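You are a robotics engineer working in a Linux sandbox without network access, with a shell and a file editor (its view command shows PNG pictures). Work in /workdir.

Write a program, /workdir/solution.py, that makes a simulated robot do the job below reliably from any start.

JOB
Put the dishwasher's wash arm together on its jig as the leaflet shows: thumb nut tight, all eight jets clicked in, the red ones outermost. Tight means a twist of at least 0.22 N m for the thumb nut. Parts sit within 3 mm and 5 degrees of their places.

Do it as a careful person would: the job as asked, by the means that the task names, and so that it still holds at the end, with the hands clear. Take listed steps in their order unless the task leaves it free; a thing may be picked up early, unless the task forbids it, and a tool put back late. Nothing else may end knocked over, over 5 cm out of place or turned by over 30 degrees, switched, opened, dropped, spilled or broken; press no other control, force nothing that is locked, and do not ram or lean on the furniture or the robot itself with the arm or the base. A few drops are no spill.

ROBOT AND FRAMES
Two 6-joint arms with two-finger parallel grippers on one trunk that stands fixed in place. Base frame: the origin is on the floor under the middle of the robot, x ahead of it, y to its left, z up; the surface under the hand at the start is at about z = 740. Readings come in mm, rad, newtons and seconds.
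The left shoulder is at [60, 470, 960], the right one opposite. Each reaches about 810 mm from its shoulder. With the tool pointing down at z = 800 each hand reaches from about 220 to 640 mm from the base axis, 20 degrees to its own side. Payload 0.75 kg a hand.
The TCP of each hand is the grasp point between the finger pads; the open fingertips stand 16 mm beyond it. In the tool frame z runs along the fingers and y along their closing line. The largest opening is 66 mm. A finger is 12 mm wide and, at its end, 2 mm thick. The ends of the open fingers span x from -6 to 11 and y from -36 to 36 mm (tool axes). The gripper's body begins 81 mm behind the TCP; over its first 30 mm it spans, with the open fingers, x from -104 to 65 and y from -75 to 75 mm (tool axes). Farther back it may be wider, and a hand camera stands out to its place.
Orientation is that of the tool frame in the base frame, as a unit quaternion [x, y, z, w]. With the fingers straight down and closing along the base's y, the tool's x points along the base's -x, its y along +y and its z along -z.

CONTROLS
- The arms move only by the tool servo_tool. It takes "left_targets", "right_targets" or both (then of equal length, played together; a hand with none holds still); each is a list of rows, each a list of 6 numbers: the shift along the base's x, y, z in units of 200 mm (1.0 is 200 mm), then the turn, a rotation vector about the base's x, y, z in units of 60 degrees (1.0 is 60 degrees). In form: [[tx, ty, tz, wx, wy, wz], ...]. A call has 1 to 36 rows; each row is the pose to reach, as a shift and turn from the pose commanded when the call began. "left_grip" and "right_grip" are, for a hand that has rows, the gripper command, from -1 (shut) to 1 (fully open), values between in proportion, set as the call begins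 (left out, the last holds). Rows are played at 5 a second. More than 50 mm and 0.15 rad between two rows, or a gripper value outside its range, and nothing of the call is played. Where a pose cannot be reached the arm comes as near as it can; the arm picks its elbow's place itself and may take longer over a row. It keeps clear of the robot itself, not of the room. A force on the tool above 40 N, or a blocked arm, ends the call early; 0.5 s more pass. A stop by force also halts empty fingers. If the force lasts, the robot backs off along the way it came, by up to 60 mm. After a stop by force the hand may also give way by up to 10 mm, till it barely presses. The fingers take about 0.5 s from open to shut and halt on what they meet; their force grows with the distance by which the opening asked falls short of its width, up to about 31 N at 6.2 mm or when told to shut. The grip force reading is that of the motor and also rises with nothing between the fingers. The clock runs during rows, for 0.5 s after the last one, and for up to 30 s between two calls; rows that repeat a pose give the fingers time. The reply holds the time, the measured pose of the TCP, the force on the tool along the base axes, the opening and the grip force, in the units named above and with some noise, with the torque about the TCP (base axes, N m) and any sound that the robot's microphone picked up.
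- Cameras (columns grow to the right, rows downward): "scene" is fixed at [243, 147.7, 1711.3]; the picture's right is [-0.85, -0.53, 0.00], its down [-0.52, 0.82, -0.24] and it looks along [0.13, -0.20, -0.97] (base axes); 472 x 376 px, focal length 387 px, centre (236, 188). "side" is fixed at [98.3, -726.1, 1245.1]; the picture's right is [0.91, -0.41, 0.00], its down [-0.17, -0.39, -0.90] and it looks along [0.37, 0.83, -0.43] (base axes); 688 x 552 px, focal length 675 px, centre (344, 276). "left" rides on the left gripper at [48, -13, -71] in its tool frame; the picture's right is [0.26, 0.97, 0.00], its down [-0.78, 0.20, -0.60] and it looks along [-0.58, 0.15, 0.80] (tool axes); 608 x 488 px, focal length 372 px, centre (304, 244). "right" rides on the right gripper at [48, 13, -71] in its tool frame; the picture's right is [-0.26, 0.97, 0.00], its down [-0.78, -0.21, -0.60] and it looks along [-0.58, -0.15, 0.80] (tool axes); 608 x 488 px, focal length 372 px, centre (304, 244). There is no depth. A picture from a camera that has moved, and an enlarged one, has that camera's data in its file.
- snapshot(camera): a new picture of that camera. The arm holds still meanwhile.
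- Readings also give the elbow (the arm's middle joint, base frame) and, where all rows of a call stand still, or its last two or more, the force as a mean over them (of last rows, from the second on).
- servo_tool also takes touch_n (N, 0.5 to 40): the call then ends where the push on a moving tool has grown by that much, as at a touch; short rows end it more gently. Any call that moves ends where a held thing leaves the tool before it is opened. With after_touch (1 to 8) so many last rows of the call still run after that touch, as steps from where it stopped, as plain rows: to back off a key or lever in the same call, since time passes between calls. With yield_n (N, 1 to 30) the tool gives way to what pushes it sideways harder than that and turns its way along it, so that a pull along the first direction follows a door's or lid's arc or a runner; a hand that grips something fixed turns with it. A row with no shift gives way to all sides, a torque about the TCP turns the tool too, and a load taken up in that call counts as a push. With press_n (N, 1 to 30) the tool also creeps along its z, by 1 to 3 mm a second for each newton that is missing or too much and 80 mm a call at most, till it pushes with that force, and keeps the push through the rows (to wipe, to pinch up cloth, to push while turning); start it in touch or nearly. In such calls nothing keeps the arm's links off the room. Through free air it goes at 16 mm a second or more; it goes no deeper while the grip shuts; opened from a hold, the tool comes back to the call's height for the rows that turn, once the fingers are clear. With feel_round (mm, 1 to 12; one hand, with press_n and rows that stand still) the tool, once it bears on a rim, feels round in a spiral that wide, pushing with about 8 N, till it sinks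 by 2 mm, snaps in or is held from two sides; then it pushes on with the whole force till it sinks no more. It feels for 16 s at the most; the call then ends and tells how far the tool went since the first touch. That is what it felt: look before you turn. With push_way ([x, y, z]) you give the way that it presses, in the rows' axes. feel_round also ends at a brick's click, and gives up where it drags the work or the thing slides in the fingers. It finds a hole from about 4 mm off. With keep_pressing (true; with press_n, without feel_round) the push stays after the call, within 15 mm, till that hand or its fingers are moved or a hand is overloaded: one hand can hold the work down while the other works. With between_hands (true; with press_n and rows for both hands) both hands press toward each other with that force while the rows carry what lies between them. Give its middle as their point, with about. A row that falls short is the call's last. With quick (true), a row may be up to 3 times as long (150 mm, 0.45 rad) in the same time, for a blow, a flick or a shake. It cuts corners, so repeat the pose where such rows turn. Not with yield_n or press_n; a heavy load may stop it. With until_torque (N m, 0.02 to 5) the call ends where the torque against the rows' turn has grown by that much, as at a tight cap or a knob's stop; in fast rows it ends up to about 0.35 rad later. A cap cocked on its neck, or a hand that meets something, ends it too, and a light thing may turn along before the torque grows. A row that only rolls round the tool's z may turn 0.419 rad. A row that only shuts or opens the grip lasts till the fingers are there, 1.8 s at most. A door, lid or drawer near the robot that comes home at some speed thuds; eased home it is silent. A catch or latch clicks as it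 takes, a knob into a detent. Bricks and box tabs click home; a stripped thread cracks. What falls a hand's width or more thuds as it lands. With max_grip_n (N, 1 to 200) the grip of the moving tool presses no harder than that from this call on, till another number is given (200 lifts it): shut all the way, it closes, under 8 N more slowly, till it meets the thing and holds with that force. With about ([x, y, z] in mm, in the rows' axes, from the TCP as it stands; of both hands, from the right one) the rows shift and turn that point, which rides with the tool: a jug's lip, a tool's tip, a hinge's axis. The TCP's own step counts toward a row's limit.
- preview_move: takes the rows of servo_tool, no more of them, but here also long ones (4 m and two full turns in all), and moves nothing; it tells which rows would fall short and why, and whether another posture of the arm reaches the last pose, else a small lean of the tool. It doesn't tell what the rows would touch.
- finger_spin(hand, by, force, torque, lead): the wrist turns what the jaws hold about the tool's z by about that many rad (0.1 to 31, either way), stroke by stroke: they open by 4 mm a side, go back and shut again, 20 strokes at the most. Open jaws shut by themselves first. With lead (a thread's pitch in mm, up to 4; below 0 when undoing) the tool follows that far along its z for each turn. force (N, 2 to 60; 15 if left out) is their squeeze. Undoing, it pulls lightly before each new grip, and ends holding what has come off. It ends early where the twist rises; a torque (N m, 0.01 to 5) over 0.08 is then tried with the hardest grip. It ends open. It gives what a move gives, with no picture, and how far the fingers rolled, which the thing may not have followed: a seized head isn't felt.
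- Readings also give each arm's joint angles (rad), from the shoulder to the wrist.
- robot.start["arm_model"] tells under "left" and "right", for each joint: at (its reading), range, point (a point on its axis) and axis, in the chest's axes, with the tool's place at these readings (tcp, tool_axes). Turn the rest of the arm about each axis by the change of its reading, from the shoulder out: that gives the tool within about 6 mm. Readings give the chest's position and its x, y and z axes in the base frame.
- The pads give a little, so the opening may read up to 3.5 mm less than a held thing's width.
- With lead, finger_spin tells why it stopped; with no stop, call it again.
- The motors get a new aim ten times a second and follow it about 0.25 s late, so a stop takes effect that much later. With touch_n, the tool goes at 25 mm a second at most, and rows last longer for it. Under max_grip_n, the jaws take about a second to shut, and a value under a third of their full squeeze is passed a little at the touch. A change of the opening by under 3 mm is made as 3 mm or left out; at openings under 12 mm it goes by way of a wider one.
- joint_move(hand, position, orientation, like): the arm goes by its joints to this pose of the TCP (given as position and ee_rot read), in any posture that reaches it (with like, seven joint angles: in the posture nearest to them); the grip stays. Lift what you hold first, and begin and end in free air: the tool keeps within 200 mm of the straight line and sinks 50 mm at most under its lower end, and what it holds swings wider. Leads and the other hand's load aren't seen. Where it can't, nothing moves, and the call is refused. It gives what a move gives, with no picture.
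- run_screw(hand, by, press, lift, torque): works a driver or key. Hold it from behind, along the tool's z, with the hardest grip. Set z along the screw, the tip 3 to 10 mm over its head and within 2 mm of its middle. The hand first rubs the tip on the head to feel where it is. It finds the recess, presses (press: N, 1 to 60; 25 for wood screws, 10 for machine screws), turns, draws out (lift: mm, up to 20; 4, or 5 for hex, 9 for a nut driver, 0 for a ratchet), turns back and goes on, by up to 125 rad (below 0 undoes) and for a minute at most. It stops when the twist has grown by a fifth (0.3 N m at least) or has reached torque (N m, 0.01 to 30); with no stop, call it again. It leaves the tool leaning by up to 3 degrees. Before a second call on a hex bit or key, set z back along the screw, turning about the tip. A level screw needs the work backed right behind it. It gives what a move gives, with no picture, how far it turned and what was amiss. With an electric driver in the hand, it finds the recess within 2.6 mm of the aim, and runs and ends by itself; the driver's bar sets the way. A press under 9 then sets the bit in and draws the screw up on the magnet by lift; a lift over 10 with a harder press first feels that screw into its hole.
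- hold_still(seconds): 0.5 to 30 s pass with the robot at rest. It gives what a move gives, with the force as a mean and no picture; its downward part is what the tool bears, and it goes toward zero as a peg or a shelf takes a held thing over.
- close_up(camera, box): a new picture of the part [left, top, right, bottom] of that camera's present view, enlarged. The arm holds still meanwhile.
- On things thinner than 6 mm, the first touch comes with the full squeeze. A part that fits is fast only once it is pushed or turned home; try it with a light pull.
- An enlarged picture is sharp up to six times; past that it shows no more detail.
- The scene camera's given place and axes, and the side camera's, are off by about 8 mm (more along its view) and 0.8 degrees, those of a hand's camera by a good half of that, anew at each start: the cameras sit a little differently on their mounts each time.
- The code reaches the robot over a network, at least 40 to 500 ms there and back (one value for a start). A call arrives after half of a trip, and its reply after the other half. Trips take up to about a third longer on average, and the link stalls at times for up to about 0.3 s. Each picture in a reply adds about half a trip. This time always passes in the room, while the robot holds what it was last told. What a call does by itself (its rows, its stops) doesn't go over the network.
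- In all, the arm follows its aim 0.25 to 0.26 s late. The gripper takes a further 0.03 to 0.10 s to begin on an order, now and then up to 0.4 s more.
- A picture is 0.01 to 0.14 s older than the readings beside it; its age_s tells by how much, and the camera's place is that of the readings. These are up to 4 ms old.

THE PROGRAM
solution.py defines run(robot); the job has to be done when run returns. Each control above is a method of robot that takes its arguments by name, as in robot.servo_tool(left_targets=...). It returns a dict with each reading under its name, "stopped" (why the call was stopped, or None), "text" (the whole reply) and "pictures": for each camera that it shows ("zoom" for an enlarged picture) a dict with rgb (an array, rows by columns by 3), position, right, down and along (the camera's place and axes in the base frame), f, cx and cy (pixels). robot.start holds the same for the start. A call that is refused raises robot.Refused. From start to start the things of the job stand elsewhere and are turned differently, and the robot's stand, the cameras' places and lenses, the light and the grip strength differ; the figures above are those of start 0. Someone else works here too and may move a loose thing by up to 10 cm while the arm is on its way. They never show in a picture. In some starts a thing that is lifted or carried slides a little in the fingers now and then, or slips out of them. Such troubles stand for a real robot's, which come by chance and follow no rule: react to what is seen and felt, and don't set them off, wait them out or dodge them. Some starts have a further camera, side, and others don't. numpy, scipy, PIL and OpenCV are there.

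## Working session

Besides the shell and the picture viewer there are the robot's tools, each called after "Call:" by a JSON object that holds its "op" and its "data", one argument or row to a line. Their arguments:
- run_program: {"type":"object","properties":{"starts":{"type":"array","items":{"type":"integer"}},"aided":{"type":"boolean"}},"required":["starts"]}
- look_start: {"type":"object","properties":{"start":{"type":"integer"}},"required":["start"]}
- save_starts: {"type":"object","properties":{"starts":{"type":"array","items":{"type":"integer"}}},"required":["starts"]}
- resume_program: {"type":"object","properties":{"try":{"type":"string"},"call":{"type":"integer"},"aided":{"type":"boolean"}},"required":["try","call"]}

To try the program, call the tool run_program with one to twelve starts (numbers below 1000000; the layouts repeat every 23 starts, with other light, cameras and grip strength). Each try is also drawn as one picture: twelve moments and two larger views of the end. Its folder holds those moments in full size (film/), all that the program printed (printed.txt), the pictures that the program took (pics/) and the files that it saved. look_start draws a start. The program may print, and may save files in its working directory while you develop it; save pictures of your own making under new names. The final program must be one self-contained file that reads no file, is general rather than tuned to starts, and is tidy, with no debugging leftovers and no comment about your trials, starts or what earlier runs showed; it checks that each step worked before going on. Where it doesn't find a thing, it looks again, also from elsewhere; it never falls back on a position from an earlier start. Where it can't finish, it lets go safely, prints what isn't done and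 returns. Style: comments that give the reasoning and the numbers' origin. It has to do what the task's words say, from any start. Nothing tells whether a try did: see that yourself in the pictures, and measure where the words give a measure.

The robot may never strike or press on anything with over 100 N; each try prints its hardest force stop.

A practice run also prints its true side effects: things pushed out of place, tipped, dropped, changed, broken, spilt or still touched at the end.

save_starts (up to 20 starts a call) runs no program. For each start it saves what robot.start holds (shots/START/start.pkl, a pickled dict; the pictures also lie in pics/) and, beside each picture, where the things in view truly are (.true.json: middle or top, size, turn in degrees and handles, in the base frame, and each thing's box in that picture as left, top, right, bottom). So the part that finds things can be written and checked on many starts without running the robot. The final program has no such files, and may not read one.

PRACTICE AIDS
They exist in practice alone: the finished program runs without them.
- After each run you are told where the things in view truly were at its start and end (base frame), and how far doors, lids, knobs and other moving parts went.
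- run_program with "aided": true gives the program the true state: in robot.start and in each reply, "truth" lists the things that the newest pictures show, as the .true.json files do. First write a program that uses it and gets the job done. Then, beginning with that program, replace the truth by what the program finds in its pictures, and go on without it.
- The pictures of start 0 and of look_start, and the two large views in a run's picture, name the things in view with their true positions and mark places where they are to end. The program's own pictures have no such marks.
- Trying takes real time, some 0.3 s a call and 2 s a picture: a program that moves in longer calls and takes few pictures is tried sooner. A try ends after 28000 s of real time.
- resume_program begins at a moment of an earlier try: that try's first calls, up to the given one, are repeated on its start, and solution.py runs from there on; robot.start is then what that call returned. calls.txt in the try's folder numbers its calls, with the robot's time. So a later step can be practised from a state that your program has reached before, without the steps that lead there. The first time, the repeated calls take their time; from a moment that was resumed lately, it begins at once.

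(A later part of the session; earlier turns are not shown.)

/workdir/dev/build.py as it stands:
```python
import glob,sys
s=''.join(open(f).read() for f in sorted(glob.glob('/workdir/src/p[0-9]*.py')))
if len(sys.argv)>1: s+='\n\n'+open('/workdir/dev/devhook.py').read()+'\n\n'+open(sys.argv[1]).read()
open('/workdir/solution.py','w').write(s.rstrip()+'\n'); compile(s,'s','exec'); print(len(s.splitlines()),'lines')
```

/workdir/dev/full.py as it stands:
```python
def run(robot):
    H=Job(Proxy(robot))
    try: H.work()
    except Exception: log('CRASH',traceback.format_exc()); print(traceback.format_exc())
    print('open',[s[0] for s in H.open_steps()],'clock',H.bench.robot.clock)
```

```bash
cd /workdir; python dev/build.py dev/full.py; cat src/p8_moves.py
```

```text
2243 lines
# ---------------------------------------------------------------- taking, carrying and setting down

class Hands:
    """The two arms at the bench. One works at a time; the other rests folded in front of the trunk."""

    def __init__(self, robot):
        self.bench = Bench(robot)
        self.arms = [Arm(robot, hand) for hand in ("left", "right")]

    def way(self, arm, T=None, q=None):
        """Joint angles up from here, across with room to spare and down to pose T (or on to the angles q)."""
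        held = apply(arm.in_hand, arm.held.shape.skin(8)) if arm.held else None
        here = arm.T
        # The lower a thing is carried, the less far it rolls if it slips out.
        for height in (38, 50, 65, 80, 100, 115, 130, 150, 180, 220) if arm.held else (60, 100, 130, 170, 220):
            up, over = (shifted(P, max(TABLE + height - P[2, 3], 0) * UP) for P in (here, here if T is None else T))
            path = arm.line(here, up, 25) if up[2, 3] > here[2, 3] else [arm.q]
            across = arm.sweep(path[-1], arm.nearest_joints(over) if q is None else q)
            spare = 12 + 2 * np.sqrt(np.trace(arm.calibration.doubt(across[-1])[:3, :3]))
            checked = across + [(a + b) / 2 for a, b in zip(across, across[1:])]
            if not self.bench.things or all(
                    self.bench.clearance(arm.pose_at(c), arm.gap, [arm.held], held, max(up[0, 3], over[0, 3]) + 40)
                    > np.clip(0.2 * height, 12, spare) and arm.kinematics.deck_room(c) > 0 for c in checked):
                break
        return path + across + (arm.line(over, T, 20) if T is not None and over[2, 3] > T[2, 3] else [])

    def park(self, arm):
        if not arm.parked:
            bearing = -1.5 if arm.hand == "left" else 1.5
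            arm.follow(self.way(arm, q=np.array([bearing, -0.1, 1.6, 0, 1.64, 0])))
            arm.parked = True

    def travel(self, arm, T):
        for other in self.arms:
            if other is not arm:
                self.park(other)
        arm.parked = False
        unsure = np.sqrt(np.trace(arm.calibration.doubt(arm.joints_for(T))[:3, :3]))
        safe = TABLE + min(40 + 10 * unsure, 120)
        if unsure > 3 and T[2, 3] < safe:      # in a posture not seen before, look before going low
            arm.follow(self.way(arm, shifted(T, (safe - T[2, 3]) * UP)))
            self.bench.look(arm)
        arm.follow(self.way(arm, T))

    def survey(self, likely=()):
        for arm in self.arms:
            self.park(arm)
        self.bench.survey(likely)

    def outlooks(self, arm, point):
        """Poses that look toward a point from three sides and, the hand rolled over, from above.
        They are high enough for an arm that is still 30 mm off."""
        shoulder = arm.kinematics.shoulder
        bearing, far = np.arctan2(*(point - shoulder)[1::-1]), min(np.hypot(*(point - shoulder)[:2]), 600)
        for ahead, height, lean, aside, roll in ((-40, 220, 20, 0, 0), (-40, 160, 35, 30, 60),
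                                                 (-40, 160, 35, -30, -60), (65, 160, 40, 0, -150)):
            z = np.sin(lean * DEG) * heading(bearing + aside * DEG) - np.cos(lean * DEG) * UP
            yield pose(np.r_[shoulder[:2], TABLE + height] + (far + ahead) * heading(bearing),
                       axes_along(z, heading(bearing + (aside + 90) * DEG)) @ turn(roll * DEG * UP))

    def calibrate(self, arm):
        outlooks = list(self.outlooks(arm, self.bench.one("jig").p))
        for T in outlooks:                     # against another background the fingers may stand out better
            if arm.mount_support < 0.88:
                self.travel(arm, T)
                arm.find_mount()
        if arm.mount_support < 0.6:
            raise Trouble(f"the {arm.hand} fingers aren't seen clearly")
        for T in outlooks:
            self.travel(arm, T)
            self.bench.look(arm)
        arm.calibrated = True

    def locate(self, arm, thing):
        """Looks down on a thing that is about to be taken, and at whether the rest is still as mapped."""
        view, support = self.bench.look(arm, thing)
        share, count = support.pop(thing)
        log('locate', thing.kind, share, count, [(t.kind, round(s, 2), n) for t, (s, n) in support.items() if s < 0.45 and n > 15])
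        for other, (agreeing, shown) in support.items():
            if agreeing < 0.2 and shown > 40 and not other.fitted and self.bench.doubt(other):
                raise Trouble(f"the {other.kind} has been moved")
        if thing.kind in JETS:
            # From afar a jet may have been taken the wrong way round, and it may have rolled since.
            others, masks = [t for t in self.bench.things if t is not thing], arm.masks()
            guesses = [thing.moved(thing.T), thing.moved(thing.T @ pose(-3 * UP, turn(np.pi * Y_AXIS)))]
            if share < 0.7 or best_jet(view, guesses, colour_mask(view, thing.kind), others, masks) is not guesses[0]:
                seen = self.bench.refind(view, thing, 70, masks)[0]
                if not seen:
                    raise Trouble(f"a {thing.kind} isn't where it was")
                log('refound', step_between(thing.T, seen.T)[:3], angle_between(thing.axis, seen.axis) / DEG, view=view, things=[seen], masks=masks)
                thing.T = seen.T
        elif share < 0.55 or count < 15:
            raise Trouble(f"the {thing.kind} isn't where it was")

    def see_held(self, arm, view=None):
        """Finds how the thing sits in the fingers, which may have let it slide or swing, or lost it."""
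        thing, view = arm.held, view or arm.view()
        if not arm.holds():
            raise Trouble(f"the {thing.kind} isn't in the fingers")
        view.T, fingers = arm.mount, [Thing("fingers", pose(), finger_shape(arm.gap + 1))]
        pivot, results = np.array([FINGER_X, 0, 14]), []
        # A squat, round part hardly shows a tilt of a few degrees; it is taken to stay much as it was.
        turns = np.diag([0.008, 0.02, 0.008] if thing.kind in ROUND else [0.03, 0.1, 0.03])
        # Mostly it has hardly moved; a narrow search comes first, which edges in the background can't lead astray.
        for swing, scale, spreads in [(0, 0.3, FINE)] + [(swing, 1, WIDE) for swing in (0, 12, -12, 25, -25)]:
            guess = thing.moved(turned_about(arm.in_hand, pivot, swing * DEG * Y_AXIS))
            basis = np.block([[np.diag([2, 0.4, 2]), np.cross(turns, guess.p - pivot).T], [np.zeros((3, 3)), turns]])
            share = fit({view: [guess]}, {guess: scale * basis}, spreads, masks=fingers)[0][guess][0]
            results.append((share + 0.05 * (scale < 1), guess.T))
            if share > 0.75:
                break
        share, T = max(results, key=lambda r: r[0])
        log('held', thing.kind, [round(r[0], 2) for r in results], step_between(arm.in_hand, T) * [1, 1, 1, 57, 57, 57], view=view, things=[thing.moved(T)], masks=fingers)
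        if share > 0.45:
            arm.in_hand = T
        elif arm.hold.final:
            raise Trouble(f"the {thing.kind} isn't seen in the fingers")

    def pick(self, plan):
        arm, thing, hold, stand = plan.arm, plan.thing, plan.hold, plan.pick

        def anew():
            better = best_stand(self.bench, arm, hold, thing, [thing.T], max(2 * plan.pick.cost + 1, GOOD), stand.tool)
            if better.T is None:
                self.bench.failures.append(stand.tool)
                raise Rethink(f"the {thing.kind} can't be taken as it lies")
            return better

        arm.grip(stand.gap, wait=1)
        self.travel(arm, lookout(arm, stand.tool, thing.p))
        self.locate(arm, thing)
        stand = anew()
        arm.move(back_off(stand.tool), 18)
        share, count = self.bench.look(arm, thing)[1][thing]
        log('close', share, count)
        if share < 0.5:
            raise Rethink(f"the {thing.kind} isn't where it was")
        stand = anew()
        if abs(arm.gap - stand.gap) > 2:
            arm.grip(stand.gap)
        arm.move(shifted(stand.tool, (14 if stand.room > 4 else 28) * UP))
        self.bench.failures.append(stand.tool)
        arm.reach(stand.tool, room=stand.room)
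        arm.grip(0)
        log('gripped', arm.gap, arm.reading('grasp_force'))
        arm.held, arm.hold = thing, hold
        # Closing centres the thing between the fingers.
        arm.in_hand = inverse(arm.T) @ stand.T
        arm.in_hand[1, 3] = hold.in_hand[1, 3]
        self.lift(arm)
        self.see_held(arm)
        self.bench.failures.pop()

    def draw_out(self, arm, farthest=np.inf):
        """Shifts the held thing level to where nothing is over it, and no farther than that from the shoulder."""
        here, thing = arm.T, arm.held
        held, small = apply(arm.in_hand, thing.shape.skin(4)), self.bench.all(*JETS, *ROUND, fitted=False)

        def strain(shift):
            return (max(np.hypot(*(here[:3, 3] + shift - arm.kinematics.shoulder)[:2]) - farthest, 0) / 15) ** 2

        def room(shift, skip=()):
            way = [*np.linspace(3 * UP, shift + 3 * UP, int(np.linalg.norm(shift) / 15) + 3)[1:]]
            return min(self.bench.clearance(shifted(here, s), arm.gap, [thing, *skip], held, here[0, 3] + 40)
                       for s in way + [shift + z * UP for z in (14, 26, 40, 55)])

        def cost(shift):
            # Small loose parts may be brushed aside if need be; nothing else may.
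            return 0.03 * np.linalg.norm(shift) + strain(shift) - min(room(shift), 3) - 2 * min(room(shift, small), 0)

        out = np.zeros(3)
        if room(out) < 0 or strain(out) > 1:
            shifts = [length * heading(a * np.pi / 12) for length in (8, 16, 26, 40, 60, 85, 110) for a in range(24)]
            out = min([out] + [s for s in shifts if strain(s) <= strain(out)
                               and arm.kinematics.slack(arm.joints_for(shifted(here, s))) > 0.03], key=cost)
            log('way out', out, room(out), strain(0 * out), strain(out))
            arm.move(shifted(here, out + 4 * UP), 6)

    def lift(self, arm):
        self.draw_out(arm)
        arm.move(shifted(arm.T, 30 * UP), 8)
        if arm.held.kind == "wash arm":
            # From some 690 mm off the shoulder on, that motor stalls under this load.
            self.draw_out(arm, 650)

    def let_go(self, arm, gap):
        """Opens, notes where the thing is and lifts the fingers off it."""
        arm.held.T, arm.held, here = arm.T @ arm.in_hand, None, arm.T
        if gap > arm.gap + 7:
            arm.grip(arm.gap + 3.2)            # barely open, the fingers keep a jet from rolling off
        arm.grip(gap, wait=2)
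        arm.move(shifted(here, 30 * UP), 8)

    def stand_for_held(self, arm, places, near=None):
        """The best of the places for the held thing as it now sits in the fingers."""
        best = best_stand(self.bench, arm, arm.hold.become(arm.in_hand), arm.held, places, BEARABLE, near)
        if best.T is None:
            raise Trouble(f"the {arm.held.kind} has shifted too far in the fingers")
        return best

    def set_down(self, arm, places, near=None):
        """Lays the held thing down at one of the places."""
        thing, stand = arm.held, self.stand_for_held(arm, places, near)
        self.travel(arm, shifted(stand.tool, 16 * UP))
        self.see_held(arm, self.bench.look(arm)[0])
        stand = self.stand_for_held(arm, [stand.T], stand.tool)
        arm.reach(stand.tool, 1.2, early=8)
        self.let_go(arm, stand.gap)
        thing.T = pose(np.r_[thing.p[:2], stand.T[2, 3]], stand.T[:3, :3])

    def put_aside(self, arm):
        """Gets the hand free without letting anything fall."""
        if arm.holds():
            thing = arm.held
            spots = [] if thing.kind == "wash arm" else free_spots(self.bench, thing)
            try:
                self.set_down(arm, [T for spot in spots for T in resting_poses(thing, spot)] + [thing.T])
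            except Trouble:
                if arm.holds():
                    # It sits askew in the fingers: bring it as near to the mat as the hand can go.
                    tool = pose(np.r_[(spots + [thing.p])[0][:2] - (arm.T @ arm.in_hand - arm.T)[:2, 3], TABLE], arm.T[:3, :3])
                    while self.bench.clearance(tool, arm.gap, [thing], apply(arm.in_hand, thing.shape.corners)) < 3:
                        tool = shifted(tool, UP)
                    self.travel(arm, tool)
        arm.grip(arm.gap + 12)
        arm.held = None
```

```bash
cd /workdir; cat src/p6_bench.py
```

```text
# ---------------------------------------------------------------- the map of the bench

class Bench:
    """Where everything is. The first survey sets the frame; the arms are calibrated against it."""

    def __init__(self, robot):
        self.robot, self.things, self.scene_camera, self.area = robot, [], None, AREA
        self.failures = []                 # tool poses at which something went wrong
        self.doubted = []                  # places at which a thing seemed to be missing

    def all(self, *kinds, fitted=None):
        return [t for t in self.things if t.kind in kinds and fitted in (None, t.fitted)]

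    def one(self, kind):
        if not self.all(kind):
            raise Trouble(f"the {kind} isn't in sight")
        return self.all(kind)[0]

    def missing(self):
        """The kinds of which the map has too few."""
        return [kind for kind in [*SEARCHES, *JETS] if len(self.all(kind)) < JETS.get(kind, 1)]

    def doubt(self, thing):
        """Whether this is the first time that the thing seems to be missing from that place."""
        self.doubted.append(thing.p)
        return all(np.linalg.norm(p - thing.p) > 5 for p in self.doubted[:-1])

    def freedom(self, thing, shift):
        """Likely errors of a thing's place in the map, for fit; None for what can't have moved."""
        if thing.kind == "jig":
            return None
        if thing.kind in JETS and not thing.fitted:
            return jet_freedom(thing, shift)
        if thing.kind in JETS:
            return loose(0.2, 0, 0.01, shift)
        if thing.kind in ROUND:
            return loose(shift, 0, 0.02, 0.4)
        return loose(shift, shift / 150, 0.002, 0.3)

    def survey(self, likely=(), view=None):
        """Finds all loose things anew with the scene camera. The arms have to be out of its way.

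        likely lists (kind, goals, rises) to try first: up on the jig a thing shows beside its true place."""
        view = view or mosaic(self.robot, "scene", self.area)
        first = self.scene_camera is None
        if first:
            mat = find_mat(view)
            # Parts lie on the mat or close by; beyond it stand the leaflet and the next station.
            corners = apply(mat.T, mat.shape.corners)
            self.area = np.column_stack([corners.min(0)[:2] - [40, 40], corners.max(0)[:2] + [45, 190]])
            self.things = [mat]
        else:
            view.T = self.scene_camera
        before = self.things
        self.things = [t for t in before if t.fitted or t.kind in ("mat", "jig")]
        self.things += filter(None, [find_patch(view, "tray", self.area + [[-60, 0], [0, 120]], 20)])
        for kind, goals, rises in likely:
            self.things += filter(None, [self.find_in_place(view, kind, goals, rises)])
        self.search(view, before)
        if first:
            # The known sizes and the level bench correct the camera's height and tilt, and so the map's scale.
            free = {t: jet_freedom(t, 20) if t.kind in JETS else loose(20, 0.03) for t in self.things}
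            fit({view: self.things}, {**free, (view,): SCENE_DOUBT})
            self.scene_camera = view.T

    def search(self, view, before=(), masks=()):
        """Adds to the map what it lacks and the view shows; before are places worth trying first."""
        for kind in SEARCHES:
            for old in [t for t in before if t.kind == kind and not self.all(kind)]:
                if fit({view: [old]}, {old: self.freedom(old, 1)}, FINE, self.things, masks)[0][old][0] > 0.7:
                    self.things.append(old)
            if not self.all(kind):
                self.things += filter(None, [find_thing(view, kind, self.area, self.things, masks)])
        for kind, count in JETS.items():
            mask = colour_mask(view, kind)
            for old in [t for t in before if t.kind == kind and not t.fitted][:count - len(self.all(kind))]:
                # A hand's camera may have seen it better than this one can: it stays as mapped if it is still there.
                trial = old.moved(old.T)
                if (fit({view: [trial]}, {trial: loose(0.7)}, FINE, self.things)[0][trial][0] > 0.65
                        and colour_share(view, trial, mask)[0] > 0.8 and all(t.distance(old.p) > 4 for t in self.all(*JETS))):
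                    self.things.append(old)
            self.things += find_jets(view, kind, self.area, self.things, masks)[:count - len(self.all(kind))]

    def find_in_place(self, view, kind, goals, rises, masks=()):
        """A thing of this kind that sits in one of these places, or is stuck so far over it; else None."""
        best, best_score, mask = None, 0.55, colour_mask(view, kind)
        for thing in (Thing(kind, shifted(goal, rise * UP)) for rise in rises for goal in goals):
            share, count = fit({view: [thing]}, {thing: loose(0.4, 0.004, 0.015, 1.5)}, (4,) + FINE, self.things, masks)[0][thing]
            share *= min(1, colour_share(view, thing, mask, masks)[0] / 0.5)
            if count > 15 and share > best_score:
                best, best_score = thing, share
            if best_score > 0.72:
                break
        log('in place', kind, best_score, best and best.p - goals[0][:3, 3], best and angle_between(best.axis, UP) / DEG, view=view, things=[best] if best else [], masks=masks)
        return best

    def refind(self, view, jet, reach, masks):
        """The jet that the view shows within reach of where this one is mapped, and its support; else None and 0."""
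        others = [t for t in self.things if t is not jet]
        found = find_jets(view, jet.kind, np.column_stack([jet.p[:2] - reach, jet.p[:2] + reach]), others, masks)
        if not found:
            return None, 0.0
        nearest = min(found, key=lambda t: np.linalg.norm(t.p - jet.p))
        return nearest, fit({view: [nearest]}, {}, FINE[-1:], others, masks)[0][nearest][0]

    def mend(self, view, support, masks):
        """Corrects the loose jets that a hand's picture shows clearly otherwise. From afar, or half hidden,
        a jet may be taken for one that stands, or that lies the other way round."""
        for jet in self.all(*JETS, fitted=False):
            share, count = support.get(jet, (1, 0))
            if share < 0.55 and count > 20:
                seen, better = self.refind(view, jet, 20, masks)
                if better > max(share + 0.2, 0.7):
                    log('mended', jet.kind, jet.p, share, better, step_between(jet.T, seen.T)[:3], angle_between(jet.axis, seen.axis) / DEG)
                    jet.T, support[jet] = seen.T, (better, count)

    def look(self, arm, focus=None):
        """Takes a picture with the hand's camera, learns from it where the hand truly is, and, with a
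        thing in focus, where that thing is. Returns the view and each thing's support in it."""
        view, q, expected = arm.view(), arm.q, arm.T
        masks, nominal = arm.masks(), view.T
        things = [t for t in self.things if t is not arm.held]
        poses, results = {t: t.T for t in things}, []
        for attempt in range(3):
            basis = np.linalg.cholesky(arm.calibration.doubt(q))
            basis[:3] += np.cross(basis[3:].T, nominal[:3, 3] - expected[:3, 3]).T
            # How far, as an angle at the camera, the bench may be from where it is expected in the picture.
            depth = nominal[2, 3] - TABLE + 50
            unsure = np.linalg.norm(basis[3:]) + np.linalg.norm(basis[:3]) / depth
            view.T = nominal
            starts = [nominal] if unsure < 0.03 else rough_camera_poses(view, things, masks, min(2 * unsure, 0.2))
            if results and unsure > 0.1:
                # Near things alone may agree under a wrong pose: swing the best one so far round them.
                best = max(results, key=lambda r: r[0])[1]
                starts = [turned_about(best, apply(best, depth * UP), s * attempt * 0.04 * best[:3, k])
                          for s in (-1, 1) for k in range(3)]
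            for view.T in starts or [nominal]:
                free = {t: self.freedom(t, 2.0 if t is focus else 0.2 if t.fitted else 0.7) for t in things}
                free = {(view,): basis, **{t: b for t, b in free.items() if b is not None}}
                support, doubts = fit({view: things}, free, FINE if unsure < 0.008 else WIDE, masks=masks)
                # The thing in focus may have been moved, which says nothing against the camera's pose.
                share, count = np.array([s for t, s in support.items() if t is not focus or s[0] > 0.4]).T
                results.append(((share * count).sum() / (count.sum() + 20), view.T, doubts[view, ], support,
                                {t: t.T for t in things}))
                for t in things:
                    t.T = poses[t]
            score, view.T, doubt, support, seen = max(results, key=lambda r: r[0])
            log('look', arm.hand, 'unsure %.3f score %.2f' % (unsure, score), step_between(expected, view.T @ inverse(arm.mount)) * [1, 1, 1, 57, 57, 57], view=view, things=[t.moved(seen[t]) for t in things] if seen else [], masks=masks)
            if score > (0.5 if unsure < 0.1 else 0.6):
                break
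            if unsure < 0.03 and sum(n for t, (_, n) in support.items() if t is not focus) < 90:
                view.T = nominal           # too little of the bench is in view to learn from
                return view, support
            arm.calibration.loosen(0.15 * (attempt + 1))
        else:
            raise Trouble(f"the {arm.hand} hand's picture doesn't match the map")
        actual = view.T @ inverse(arm.mount)
        shift = np.eye(6)
        shift[:3, 3:] = np.cross(np.eye(3), actual[:3, 3] - view.T[:3, 3]).T
        arm.calibration.learn(q, step_between(expected, actual), shift @ doubt @ shift.T)
        if focus:
            focus.T = seen[focus]
        self.mend(view, support, masks)
        return view, support

    # --- room for the hand

    def clearance(self, T, gap, skip=(), held=None, reach=0.0, standin=None):
        """Least distance (mm) between the hand at T and everything else; its body counts 6 mm larger.

        held are further points in the tool frame, standin a further thing; up to x = reach there is room."""
        finger = FINGER_SKIN + [0, gap / 2, 0]
        parts = [finger, finger * [1, -1, 1], BODY_SKIN] + ([] if held is None else [held])
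        points = apply(T, np.vstack(parts))
        extra = np.repeat([0, 0, 6, 0][:len(parts)], [len(p) for p in parts])
        height = points[:, 2] - TABLE
        (_, far), (_, left) = self.area
        # A fingertip may brush the bench. The leaflet leans back from the mat's far edge by over 15 degrees;
        # the next station's parts are under 180 mm high.
        room = np.minimum.reduce([3 * height - 2 * extra, max(far - 45, reach) + 0.27 * height - points[:, 0],
                                  np.maximum(left - 20 - points[:, 1], height - 180)])
        least = (room - extra).min()
        low = height < 140
        points, extra = points[low], extra[low]
        for thing in [t for t in self.things if t not in skip and t.kind != "mat"] + ([standin] if standin else []):
            local = apply(inverse(thing.T), points)
            near = ((local > thing.shape.low - 25) & (local < thing.shape.high + 25)).all(1)
            if near.any():
                least = min(least, (thing.distance(points[near]) - extra[near]).min())
        return least
```

Call:
{"op": "run_program", "data": {
  "starts": [72,74,75,76,77,78,79,80,92,93,94,95]
}}

```text
start 72: the program ran to its end; ended at 1474 s after 935 calls; force stops 0; side effects: none; picture: runs/042_start72/film.png
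truly, at the start (base frame, mm): bearing bush middle [372.0, -122.0, 758.0], turned -64.0 degrees; wash arm middle [625.0, 74.0, 755.0], turned -99.0 degrees; thrust ring middle [346.0, -9.0, 747.0], turned 160.0 degrees; thumb nut middle [428.0, 56.0, 750.0], turned 65.0 degrees; blue jet middle [328.0, 297.0, 750.0], turned 21.0 degrees; blue jet middle [533.0, 331.0, 750.0], turned -129.0 degrees; blue jet middle [318.0, -101.0, 750.0], turned -103.0 degrees; red jet middle [464.0, 118.0, 750.0], turned 165.0 degrees; blue jet middle [423.0, -32.0, 750.0], turned 174.0 degrees; blue jet middle [361.0, 70.0, 750.0], turned 88.0 degrees; blue jet middle [501.0, 242.0, 750.0], turned 87.0 degrees; red jet middle [330.0, 349.0, 749.0], turned 56.0 degrees; jet drainer middle [395.0, 210.0, 749.0], turned -90.0 degrees
truly, at the end (base frame, mm): bearing bush middle [520.0, 90.0, 788.0], turned -5.0 degrees; wash arm middle [519.0, 91.0, 793.0], turned -90.0 degrees; thrust ring middle [520.0, 90.0, 813.0], turned -125.0 degrees; thumb nut middle [520.0, 90.0, 828.0], turned 74.0 degrees; blue jet middle [519.0, 137.0, 802.0], turned 108.0 degrees; blue jet middle [519.0, 9.0, 802.0], turned 164.0 degrees; blue jet middle [520.0, 173.0, 802.0], turned 108.0 degrees; red jet middle [519.0, -63.0, 802.0], turned -115.0 degrees; blue jet middle [519.0, 45.0, 802.0], turned 168.0 degrees; blue jet middle [519.0, -27.0, 802.0], turned -107.0 degrees; blue jet middle [520.0, 209.0, 802.0], turned 116.0 degrees; red jet middle [520.0, 245.0, 802.0], turned 93.0 degrees
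open [] clock 1473.7

start 74: the program ran to its end; ended at 1787 s after 922 calls; force stops 0; side effects: none; picture: runs/042_start74/film.png
truly, at the start (base frame, mm): bearing bush middle [534.0, -47.0, 758.0], turned 52.0 degrees; wash arm middle [595.0, 244.0, 755.0], turned -91.0 degrees; thrust ring middle [406.0, 9.0, 747.0], turned -154.0 degrees; thumb nut middle [375.0, -59.0, 750.0], turned -131.0 degrees; blue jet middle [402.0, 130.0, 750.0], turned 96.0 degrees; blue jet middle [467.0, 239.0, 750.0], turned -105.0 degrees; blue jet middle [332.0, 71.0, 750.0], turned 169.0 degrees; red jet middle [698.0, 128.0, 750.0], turned 52.0 degrees; blue jet middle [643.0, 330.0, 750.0], turned -68.0 degrees; blue jet middle [500.0, 306.0, 750.0], turned 76.0 degrees; blue jet middle [356.0, 141.0, 750.0], turned -178.0 degrees; red jet middle [513.0, 62.0, 756.0], turned -64.0 degrees; jet drainer middle [395.0, 260.0, 749.0], turned -90.0 degrees
truly, at the end (base frame, mm): bearing bush middle [520.0, 140.0, 788.0], turned 38.0 degrees; wash arm middle [520.0, 140.0, 793.0], turned -90.0 degrees; thrust ring middle [520.0, 140.0, 813.0], turned -124.0 degrees; thumb nut middle [520.0, 140.0, 828.0], turned -133.0 degrees; blue jet middle [520.0, 22.0, 802.0], turned -106.0 degrees; blue jet middle [520.0, 58.0, 802.0], turned -170.0 degrees; blue jet middle [520.0, 94.0, 802.0], turned 169.0 degrees; red jet middle [520.0, -14.0, 802.0], turned 18.0 degrees; blue jet middle [520.0, 222.0, 802.0], turned 105.0 degrees; blue jet middle [520.0, 258.0, 802.0], turned -164.0 degrees; blue jet middle [520.0, 186.0, 802.0], turned 102.0 degrees; red jet middle [520.0, 294.0, 802.0], turned 99.0 degrees
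open [] clock 1787.0

start 75: the program ran to its end; ended at 1315 s after 872 calls; force stops 0; side effects: none; picture: runs/042_start75/film.png
truly, at the start (base frame, mm): bearing bush middle [396.0, 49.0, 758.0], turned 75.0 degrees; wash arm middle [624.0, 126.0, 755.0], turned -93.0 degrees; thrust ring middle [480.0, -146.0, 747.0], turned -51.0 degrees; thumb nut middle [516.0, -82.0, 750.0], turned 173.0 degrees; blue jet middle [482.0, 217.0, 750.0], turned -109.0 degrees; blue jet middle [307.0, 209.0, 748.0], turned 64.0 degrees; blue jet middle [424.0, -121.0, 750.0], turned -37.0 degrees; red jet middle [540.0, 130.0, 756.0], turned 71.0 degrees; blue jet middle [700.0, 185.0, 748.0], turned 138.0 degrees; blue jet middle [424.0, -21.0, 750.0], turned 112.0 degrees; blue jet middle [465.0, 247.0, 750.0], turned -63.0 degrees; red jet middle [368.0, -50.0, 750.0], turned 78.0 degrees; jet drainer middle [394.0, 177.0, 749.0], turned -90.0 degrees
truly, at the end (base frame, mm): bearing bush middle [520.0, 90.0, 788.0], turned 105.0 degrees; wash arm middle [520.0, 91.0, 793.0], turned -90.0 degrees; thrust ring middle [520.0, 90.0, 813.0], turned 0.0 degrees; thumb nut middle [520.0, 90.0, 828.0], turned 160.0 degrees; blue jet middle [521.0, 137.0, 802.0], turned 101.0 degrees; blue jet middle [520.0, 9.0, 802.0], turned -166.0 degrees; blue jet middle [520.0, -27.0, 802.0], turned -108.0 degrees; red jet middle [521.0, 245.0, 802.0], turned 93.0 degrees; blue jet middle [520.0, 45.0, 802.0], turned -92.0 degrees; blue jet middle [521.0, 173.0, 802.0], turned -176.0 degrees; blue jet middle [521.0, 209.0, 802.0], turned 40.0 degrees; red jet middle [520.0, -63.0, 802.0], turned -106.0 degrees
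open [] clock 1314.6

start 76: the program ran to its end; ended at 607 s after 399 calls; force stops 0; side effects: none; picture: runs/042_start76/film.png
truly, at the start (base frame, mm): bearing bush middle [410.0, 51.0, 758.0], turned -32.0 degrees; wash arm middle [634.0, 233.0, 755.0], turned 99.0 degrees; thrust ring middle [349.0, 64.0, 747.0], turned -32.0 degrees; thumb nut middle [344.0, 0.0, 750.0], turned 63.0 degrees; blue jet middle [488.0, 86.0, 756.0], turned 130.0 degrees; blue jet middle [467.0, 6.0, 750.0], turned -146.0 degrees; blue jet middle [324.0, -146.0, 750.0], turned -64.0 degrees; red jet middle [510.0, 225.0, 750.0], turned 61.0 degrees; blue jet middle [454.0, 135.0, 750.0], turned 9.0 degrees; blue jet middle [519.0, -76.0, 750.0], turned -138.0 degrees; blue jet middle [552.0, 110.0, 756.0], turned 33.0 degrees; red jet middle [318.0, 250.0, 750.0], turned -69.0 degrees; jet drainer middle [395.0, 210.0, 749.0], turned -90.0 degrees; scrap tray middle [435.0, 450.0, 756.0], turned -90.0 degrees
truly, at the end (base frame, mm): bearing bush middle [520.0, 90.0, 788.0], turned -5.0 degrees; wash arm middle [519.0, 90.0, 807.0], turned 102.0 degrees; thrust ring middle [349.0, 64.0, 747.0], turned -32.0 degrees; thumb nut middle [344.0, 0.0, 750.0], turned 63.0 degrees; blue jet middle [472.0, 245.0, 750.0], turned -149.0 degrees; blue jet middle [467.0, 6.0, 750.0], turned -146.0 degrees; blue jet middle [324.0, -146.0, 750.0], turned -64.0 degrees; red jet middle [553.0, 307.0, 750.0], turned -180.0 degrees; blue jet middle [454.0, 135.0, 750.0], turned 9.0 degrees; blue jet middle [415.0, -12.0, 750.0], turned 0.0 degrees; blue jet middle [492.0, 307.0, 750.0], turned -30.0 degrees; red jet middle [318.0, 250.0, 750.0], turned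 -69.0 degrees
open ['put the wash arm on', 'make room', 'put the thrust ring on', 'put the thumb nut on', 'tighten the thumb nut', 'click in a blue jet', 'click in a blue jet', 'click in a blue jet', 'click in a blue jet', 'click in a blue jet', 'click in a blue jet', 'click in a red jet', 'click in a red jet'] clock 606.6

start 77: the program ran to its end; ended at 1344 s after 936 calls; force stops 0; side effects: none; picture: runs/042_start77/film.png
truly, at the start (base frame, mm): bearing bush middle [364.0, -162.0, 758.0], turned -150.0 degrees; wash arm middle [630.0, -36.0, 755.0], turned 93.0 degrees; thrust ring middle [524.0, -227.0, 747.0], turned 138.0 degrees; thumb nut middle [344.0, -231.0, 750.0], turned 77.0 degrees; blue jet middle [339.0, -53.0, 750.0], turned -54.0 degrees; blue jet middle [449.0, -61.0, 750.0], turned -85.0 degrees; blue jet middle [313.0, 260.0, 754.0], turned 129.0 degrees; red jet middle [569.0, -161.0, 750.0], turned 90.0 degrees; blue jet middle [429.0, -198.0, 750.0], turned 47.0 degrees; blue jet middle [403.0, -27.0, 750.0], turned -158.0 degrees; blue jet middle [464.0, 179.0, 750.0], turned -75.0 degrees; red jet middle [541.0, 222.0, 750.0], turned 37.0 degrees; jet drainer middle [395.0, 110.0, 749.0], turned -90.0 degrees; scrap tray middle [435.0, 350.0, 756.0], turned -90.0 degrees; knurled nut middle [525.0, 495.0, 890.0], turned -90.0 degrees
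truly, at the end (base frame, mm): bearing bush middle [520.0, -10.0, 788.0], turned 135.0 degrees; wash arm middle [520.0, -11.0, 793.0], turned 90.0 degrees; thrust ring middle [520.0, -10.0, 813.0], turned 125.0 degrees; thumb nut middle [520.0, -10.0, 828.0], turned 0.0 degrees; blue jet middle [519.0, -129.0, 802.0], turned -90.0 degrees; blue jet middle [520.0, 35.0, 802.0], turned 159.0 degrees; blue jet middle [520.0, 71.0, 802.0], turned 64.0 degrees; red jet middle [519.0, -165.0, 802.0], turned 169.0 degrees; blue jet middle [519.0, -93.0, 802.0], turned 169.0 degrees; blue jet middle [519.0, -57.0, 802.0], turned -92.0 degrees; blue jet middle [520.0, 107.0, 802.0], turned 93.0 degrees; red jet middle [520.0, 143.0, 802.0], turned -155.0 degrees
open [] clock 1344.4

start 78: the program ran to its end; ended at 3264 s after 1893 calls; force stops 0; side effects: none; picture: runs/042_start78/film.png
truly, at the start (base frame, mm): bearing bush middle [497.0, 156.0, 758.0], turned 47.0 degrees; wash arm middle [580.0, 15.0, 755.0], turned 93.0 degrees; thrust ring middle [303.0, -141.0, 747.0], turned -34.0 degrees; thumb nut middle [380.0, -114.0, 750.0], turned 160.0 degrees; blue jet middle [413.0, 18.0, 750.0], turned 171.0 degrees; blue jet middle [498.0, 230.0, 750.0], turned -48.0 degrees; blue jet middle [291.0, -56.0, 750.0], turned 79.0 degrees; red jet middle [288.0, 135.0, 750.0], turned -19.0 degrees; blue jet middle [362.0, 259.0, 748.0], turned 131.0 degrees; blue jet middle [420.0, -210.0, 750.0], turned 163.0 degrees; blue jet middle [300.0, 228.0, 750.0], turned 162.0 degrees; red jet middle [500.0, 11.0, 756.0], turned 92.0 degrees; jet drainer middle [345.0, 110.0, 749.0], turned -90.0 degrees; scrap tray middle [385.0, 350.0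, 756.0], turned -90.0 degrees
truly, at the end (base frame, mm): bearing bush middle [470.0, -10.0, 788.0], turned 75.0 degrees; wash arm middle [469.0, -9.0, 793.0], turned 90.0 degrees; thrust ring middle [470.0, -10.0, 813.0], turned -163.0 degrees; thumb nut middle [470.0, -10.0, 828.0], turned 81.0 degrees; blue jet middle [470.0, 37.0, 802.0], turned -124.0 degrees; blue jet middle [469.0, -55.0, 802.0], turned -103.0 degrees; blue jet middle [469.0, -91.0, 802.0], turned -103.0 degrees; red jet middle [470.0, 145.0, 802.0], turned 56.0 degrees; blue jet middle [470.0, 73.0, 802.0], turned 144.0 degrees; blue jet middle [469.0, -127.0, 802.0], turned -89.0 degrees; blue jet middle [470.0, 109.0, 802.0], turned 99.0 degrees; red jet middle [190.0, -27.0, 54.0], turned 27.0 degrees; jet drainer middle [344.0, 110.0, 749.0], turned -91.0 degrees
open ['click in a red jet'] clock 3263.9

start 79: the program ran to its end; ended at 1446 s after 858 calls; force stops 0; side effects: none; picture: runs/042_start79/film.png
truly, at the start (base frame, mm): bearing bush middle [388.0, -161.0, 758.0], turned 34.0 degrees; wash arm middle [589.0, -6.0, 755.0], turned -75.0 degrees; thrust ring middle [319.0, -76.0, 747.0], turned -136.0 degrees; thumb nut middle [305.0, 8.0, 750.0], turned 175.0 degrees; blue jet middle [456.0, 292.0, 750.0], turned 32.0 degrees; blue jet middle [386.0, 312.0, 748.0], turned -91.0 degrees; blue jet middle [575.0, 207.0, 750.0], turned -152.0 degrees; red jet middle [369.0, -13.0, 750.0], turned 82.0 degrees; blue jet middle [277.0, 170.0, 750.0], turned 25.0 degrees; blue jet middle [395.0, -78.0, 750.0], turned -110.0 degrees; blue jet middle [313.0, -187.0, 750.0], turned -102.0 degrees; red jet middle [452.0, 176.0, 750.0], turned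 -160.0 degrees; jet drainer middle [345.0, 160.0, 749.0], turned -90.0 degrees; scrap tray middle [385.0, 400.0, 756.0], turned -90.0 degrees; knurled nut middle [475.0, 545.0, 890.0], turned -90.0 degrees; spray guard middle [475.0, 545.0, 872.0], turned -90.0 degrees
truly, at the end (base frame, mm): bearing bush middle [470.0, 40.0, 788.0], turned -41.0 degrees; wash arm middle [470.0, 40.0, 793.0], turned -90.0 degrees; thrust ring middle [470.0, 40.0, 813.0], turned -121.0 degrees; thumb nut middle [470.0, 40.0, 828.0], turned -128.0 degrees; blue jet middle [470.0, 158.0, 802.0], turned 80.0 degrees; blue jet middle [470.0, 122.0, 802.0], turned 100.0 degrees; blue jet middle [470.0, -6.0, 802.0], turned -147.0 degrees; red jet middle [469.0, -114.0, 802.0], turned -88.0 degrees; blue jet middle [470.0, 86.0, 802.0], turned 79.0 degrees; blue jet middle [469.0, -42.0, 802.0], turned -79.0 degrees; blue jet middle [469.0, -78.0, 802.0], turned -92.0 degrees; red jet middle [470.0, 194.0, 802.0], turned 102.0 degrees; jet drainer middle [345.0, 160.0, 749.0], turned -90.0 degrees
open [] clock 1445.5

start 80: the program ran to its end; ended at 1230 s after 827 calls; force stops 0; side effects: none; picture: runs/042_start80/film.png
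truly, at the start (base frame, mm): bearing bush middle [340.0, -284.0, 758.0], turned 113.0 degrees; wash arm middle [606.0, -61.0, 755.0], turned -87.0 degrees; thrust ring middle [374.0, -205.0, 747.0], turned 148.0 degrees; thumb nut middle [513.0, -228.0, 750.0], turned 160.0 degrees; blue jet middle [461.0, 111.0, 750.0], turned 132.0 degrees; blue jet middle [329.0, -68.0, 750.0], turned 165.0 degrees; blue jet middle [302.0, 209.0, 749.0], turned 128.0 degrees; red jet middle [336.0, -116.0, 750.0], turned 101.0 degrees; blue jet middle [471.0, -19.0, 756.0], turned -116.0 degrees; blue jet middle [422.0, 19.0, 750.0], turned 131.0 degrees; blue jet middle [486.0, 94.0, 750.0], turned -95.0 degrees; red jet middle [532.0, 21.0, 750.0], turned 151.0 degrees; jet drainer middle [345.0, 60.0, 749.0], turned -90.0 degrees; scrap tray middle [385.0, 300.0, 756.0], turned -90.0 degrees
truly, at the end (base frame, mm): bearing bush middle [470.0, -60.0, 788.0], turned -51.0 degrees; wash arm middle [470.0, -59.0, 793.0], turned -90.0 degrees; thrust ring middle [470.0, -59.0, 813.0], turned 44.0 degrees; thumb nut middle [470.0, -60.0, 828.0], turned -127.0 degrees; blue jet middle [470.0, 23.0, 802.0], turned -160.0 degrees; blue jet middle [471.0, -141.0, 802.0], turned -101.0 degrees; blue jet middle [471.0, -177.0, 802.0], turned 56.0 degrees; red jet middle [471.0, -213.0, 802.0], turned -89.0 degrees; blue jet middle [470.0, -13.0, 802.0], turned 138.0 degrees; blue jet middle [471.0, -105.0, 802.0], turned -125.0 degrees; blue jet middle [470.0, 59.0, 802.0], turned 101.0 degrees; red jet middle [469.0, 95.0, 802.0], turned 166.0 degrees; jet drainer middle [345.0, 60.0, 749.0], turned -90.0 degrees
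open [] clock 1230.4

start 92: the program ran to its end; ended at 1508 s after 910 calls; force stops 0; side effects: none; picture: runs/042_start92/film.png
truly, at the start (base frame, mm): bearing bush middle [457.0, -252.0, 758.0], turned -45.0 degrees; wash arm middle [554.0, -67.0, 755.0], turned -92.0 degrees; thrust ring middle [356.0, -177.0, 747.0], turned 94.0 degrees; thumb nut middle [362.0, -240.0, 750.0], turned -140.0 degrees; blue jet middle [426.0, 111.0, 750.0], turned 167.0 degrees; blue jet middle [387.0, -91.0, 750.0], turned 94.0 degrees; blue jet middle [460.0, -135.0, 756.0], turned -19.0 degrees; red jet middle [467.0, 152.0, 750.0], turned 12.0 degrees; blue jet middle [251.0, 144.0, 748.0], turned -174.0 degrees; blue jet middle [360.0, 181.0, 750.0], turned 163.0 degrees; blue jet middle [328.0, -112.0, 750.0], turned -147.0 degrees; red jet middle [335.0, -64.0, 750.0], turned 75.0 degrees; jet drainer middle [345.0, 60.0, 749.0], turned -90.0 degrees; scrap tray middle [385.0, 300.0, 756.0], turned -90.0 degrees
truly, at the end (base frame, mm): bearing bush middle [470.0, -60.0, 788.0], turned -62.0 degrees; wash arm middle [470.0, -60.0, 793.0], turned -90.0 degrees; thrust ring middle [470.0, -60.0, 813.0], turned -9.0 degrees; thumb nut middle [470.0, -60.0, 828.0], turned 160.0 degrees; blue jet middle [470.0, 22.0, 802.0], turned 77.0 degrees; blue jet middle [470.0, -106.0, 802.0], turned -104.0 degrees; blue jet middle [469.0, -178.0, 802.0], turned -79.0 degrees; red jet middle [470.0, 94.0, 802.0], turned 35.0 degrees; blue jet middle [470.0, -14.0, 802.0], turned -162.0 degrees; blue jet middle [470.0, 58.0, 802.0], turned 100.0 degrees; blue jet middle [470.0, -142.0, 802.0], turned -77.0 degrees; red jet middle [469.0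, -214.0, 802.0], turned -104.0 degrees
open [] clock 1508.0

start 93: the program ran to its end; ended at 3599 s after 1624 calls; force stops 0; side effects: none; picture: runs/042_start93/film.png
truly, at the start (base frame, mm): bearing bush middle [292.0, 89.0, 758.0], turned 17.0 degrees; wash arm middle [584.0, 283.0, 755.0], turned -92.0 degrees; thrust ring middle [357.0, 127.0, 747.0], turned 19.0 degrees; thumb nut middle [298.0, -61.0, 750.0], turned -36.0 degrees; blue jet middle [369.0, -21.0, 750.0], turned 97.0 degrees; blue jet middle [376.0, 66.0, 750.0], turned 141.0 degrees; blue jet middle [482.0, 61.0, 756.0], turned 131.0 degrees; red jet middle [430.0, 319.0, 750.0], turned -33.0 degrees; blue jet middle [530.0, 326.0, 750.0], turned -157.0 degrees; blue jet middle [497.0, 405.0, 749.0], turned -92.0 degrees; blue jet middle [625.0, 42.0, 750.0], turned 25.0 degrees; red jet middle [441.0, -25.0, 750.0], turned 44.0 degrees; jet drainer middle [345.0, 260.0, 749.0], turned -90.0 degrees; scrap tray middle [385.0, 500.0, 756.0], turned -90.0 degrees; knurled nut middle [475.0, 645.0, 890.0], turned -90.0 degrees; spray guard middle [475.0, 645.0, 872.0], turned -90.0 degrees
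truly, at the end (base frame, mm): bearing bush middle [470.0, 140.0, 788.0], turned 91.0 degrees; wash arm middle [469.0, 140.0, 793.0], turned -90.0 degrees; thrust ring middle [470.0, 140.0, 813.0], turned 79.0 degrees; thumb nut middle [470.0, 140.0, 828.0], turned -9.0 degrees; blue jet middle [469.0, 58.0, 802.0], turned -104.0 degrees; blue jet middle [469.0, 94.0, 802.0], turned 170.0 degrees; blue jet middle [469.0, 258.0, 802.0], turned 100.0 degrees; red jet middle [430.0, 319.0, 750.0], turned -33.0 degrees; blue jet middle [469.0, 186.0, 802.0], turned 79.0 degrees; blue jet middle [469.0, 222.0, 802.0], turned 169.0 degrees; blue jet middle [700.0, -29.0, 748.0], turned -1.0 degrees; red jet middle [441.0, -25.0, 750.0], turned 44.0 degrees; jet drainer middle [345.0, 260.0, 749.0], turned -90.0 degrees
open ['click in a blue jet', 'click in a red jet', 'click in a red jet'] clock 3598.8

start 94: the program ran to its end; ended at 1889 s after 961 calls; force stops 0; side effects: none; picture: runs/042_start94/film.png
truly, at the start (base frame, mm): bearing bush middle [292.0, 270.0, 758.0], turned 41.0 degrees; wash arm middle [577.0, 77.0, 755.0], turned 104.0 degrees; thrust ring middle [320.0, -193.0, 747.0], turned -54.0 degrees; thumb nut middle [336.0, -48.0, 750.0], turned -167.0 degrees; blue jet middle [430.0, 175.0, 750.0], turned -174.0 degrees; blue jet middle [474.0, 68.0, 756.0], turned -85.0 degrees; blue jet middle [401.0, -16.0, 750.0], turned 115.0 degrees; red jet middle [478.0, 197.0, 750.0], turned -65.0 degrees; blue jet middle [430.0, 61.0, 751.0], turned 174.0 degrees; blue jet middle [284.0, -55.0, 750.0], turned 36.0 degrees; blue jet middle [522.0, -121.0, 750.0], turned 4.0 degrees; red jet middle [450.0, 256.0,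 748.0], turned -137.0 degrees; jet drainer middle [345.0, 110.0, 749.0], turned -90.0 degrees; scrap tray middle [385.0, 350.0, 756.0], turned -90.0 degrees; knurled nut middle [475.0, 495.0, 890.0], turned -90.0 degrees; spray guard middle [475.0, 495.0, 872.0], turned -90.0 degrees
truly, at the end (base frame, mm): bearing bush middle [470.0, -10.0, 788.0], turned -169.0 degrees; wash arm middle [470.0, -10.0, 793.0], turned 90.0 degrees; thrust ring middle [470.0, -10.0, 813.0], turned -174.0 degrees; thumb nut middle [470.0, -10.0, 828.0], turned 129.0 degrees; blue jet middle [470.0, 72.0, 802.0], turned 78.0 degrees; blue jet middle [470.0, 108.0, 802.0], turned 77.0 degrees; blue jet middle [470.0, -56.0, 802.0], turned -103.0 degrees; red jet middle [470.0, -164.0, 802.0], turned -79.0 degrees; blue jet middle [470.0, 36.0, 802.0], turned 99.0 degrees; blue jet middle [470.0, -92.0, 802.0], turned -101.0 degrees; blue jet middle [470.0, -128.0, 802.0], turned -169.0 degrees; red jet middle [470.0, 144.0, 802.0], turned 100.0 degrees
open [] clock 1888.4

start 95: the program ran to its end; ended at 1517 s after 857 calls; force stops 0; side effects: none; picture: runs/042_start95/film.png
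truly, at the start (base frame, mm): bearing bush middle [372.0, -122.0, 758.0], turned -64.0 degrees; wash arm middle [625.0, 74.0, 755.0], turned -99.0 degrees; thrust ring middle [346.0, -9.0, 747.0], turned 160.0 degrees; thumb nut middle [428.0, 56.0, 750.0], turned 65.0 degrees; blue jet middle [328.0, 297.0, 750.0], turned 21.0 degrees; blue jet middle [533.0, 331.0, 750.0], turned -129.0 degrees; blue jet middle [318.0, -101.0, 750.0], turned -103.0 degrees; red jet middle [464.0, 118.0, 750.0], turned 165.0 degrees; blue jet middle [423.0, -32.0, 750.0], turned 174.0 degrees; blue jet middle [361.0, 70.0, 750.0], turned 88.0 degrees; blue jet middle [501.0, 242.0, 750.0], turned 87.0 degrees; red jet middle [330.0, 349.0, 749.0], turned 56.0 degrees; jet drainer middle [395.0, 210.0, 749.0], turned -90.0 degrees
truly, at the end (base frame, mm): bearing bush middle [520.0, 90.0, 788.0], turned -64.0 degrees; wash arm middle [520.0, 90.0, 793.0], turned -90.0 degrees; thrust ring middle [520.0, 90.0, 813.0], turned -124.0 degrees; thumb nut middle [520.0, 90.0, 828.0], turned 77.0 degrees; blue jet middle [521.0, 136.0, 802.0], turned 109.0 degrees; blue jet middle [520.0, 8.0, 802.0], turned 166.0 degrees; blue jet middle [521.0, 172.0, 802.0], turned 103.0 degrees; red jet middle [520.0, -64.0, 802.0], turned -110.0 degrees; blue jet middle [520.0, 44.0, 802.0], turned -170.0 degrees; blue jet middle [520.0, -28.0, 802.0], turned -103.0 degrees; blue jet middle [521.0, 208.0, 802.0], turned 94.0 degrees; red jet middle [521.0, 244.0, 802.0], turned 95.0 degrees
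open [] clock 1516.6
```

```bash
cd /workdir; cp -r src src_bak11; dev/T 042 | head -150
```

```text
== /workdir/runs/042_start72 4 detours, 8 snaps
76 left OOR: row 18 (row 18: the arm is stretched; short by 3.0 mm and 0.035 rad)
644 > red jet a red jet isn't where it was 
== /workdir/runs/042_start74 12 detours, 8 snaps
37 make room the red jet isn't where it was 
4 42 make room the red jet can't be taken as it lies 
126 put the wash arm on the drainer has been moved 
182 make room the red jet has shifted too far in the fingers 
== /workdir/runs/042_start75 5 detours, 8 snaps
2 86 put the wash arm on the wash arm isn't where it was 
133 put the wash arm on the wash arm isn't in its place 
187 put the thumb nut on the thumb nut can't be taken as it lies 
== /workdir/runs/042_start76 4 detours, 0 snaps
195 put the wash arm on the wash arm isn't in its place 
7 204 put the wash arm on the wash arm isn't where it was 
== /workdir/runs/042_start77 6 detours, 8 snaps
== /workdir/runs/042_start78 8 detours, 7 snaps
30 heard: thud | stopped in row 8 (left hand): the held thing left the tool
31 make room the left arm was stopped in row 8 (left hand): the held thing left the tool
32 heard: thud
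425 > blue jet a blue jet isn't where it was 
8 833 > red jet no loose red jet is in sight 
== /workdir/runs/042_start79 6 detours, 8 snaps
667 > red jet the red jet isn't where it was 
== /workdir/runs/042_start80 8 detours, 8 snaps
83 make room the blue jet can't be taken as it lies 
== /workdir/runs/042_start92 8 detours, 8 snaps
4 116 put the thrust ring on the thrust ring isn't where it was 
331 > blue jet the blue jet can't be taken as it lies 
== /workdir/runs/042_start93 6 detours, 5 snaps
40 make room the blue jet isn't where it was 
44 make room a blue jet isn't where it was 
8 610 > blue jet no loose blue jet is in sight 
== /workdir/runs/042_start94 9 detours, 8 snaps
70 make room the blue jet has shifted too far in the fingers 
674 > red jet the red jet can't be taken as it lies 
== /workdir/runs/042_start95 3 detours, 8 snaps
```

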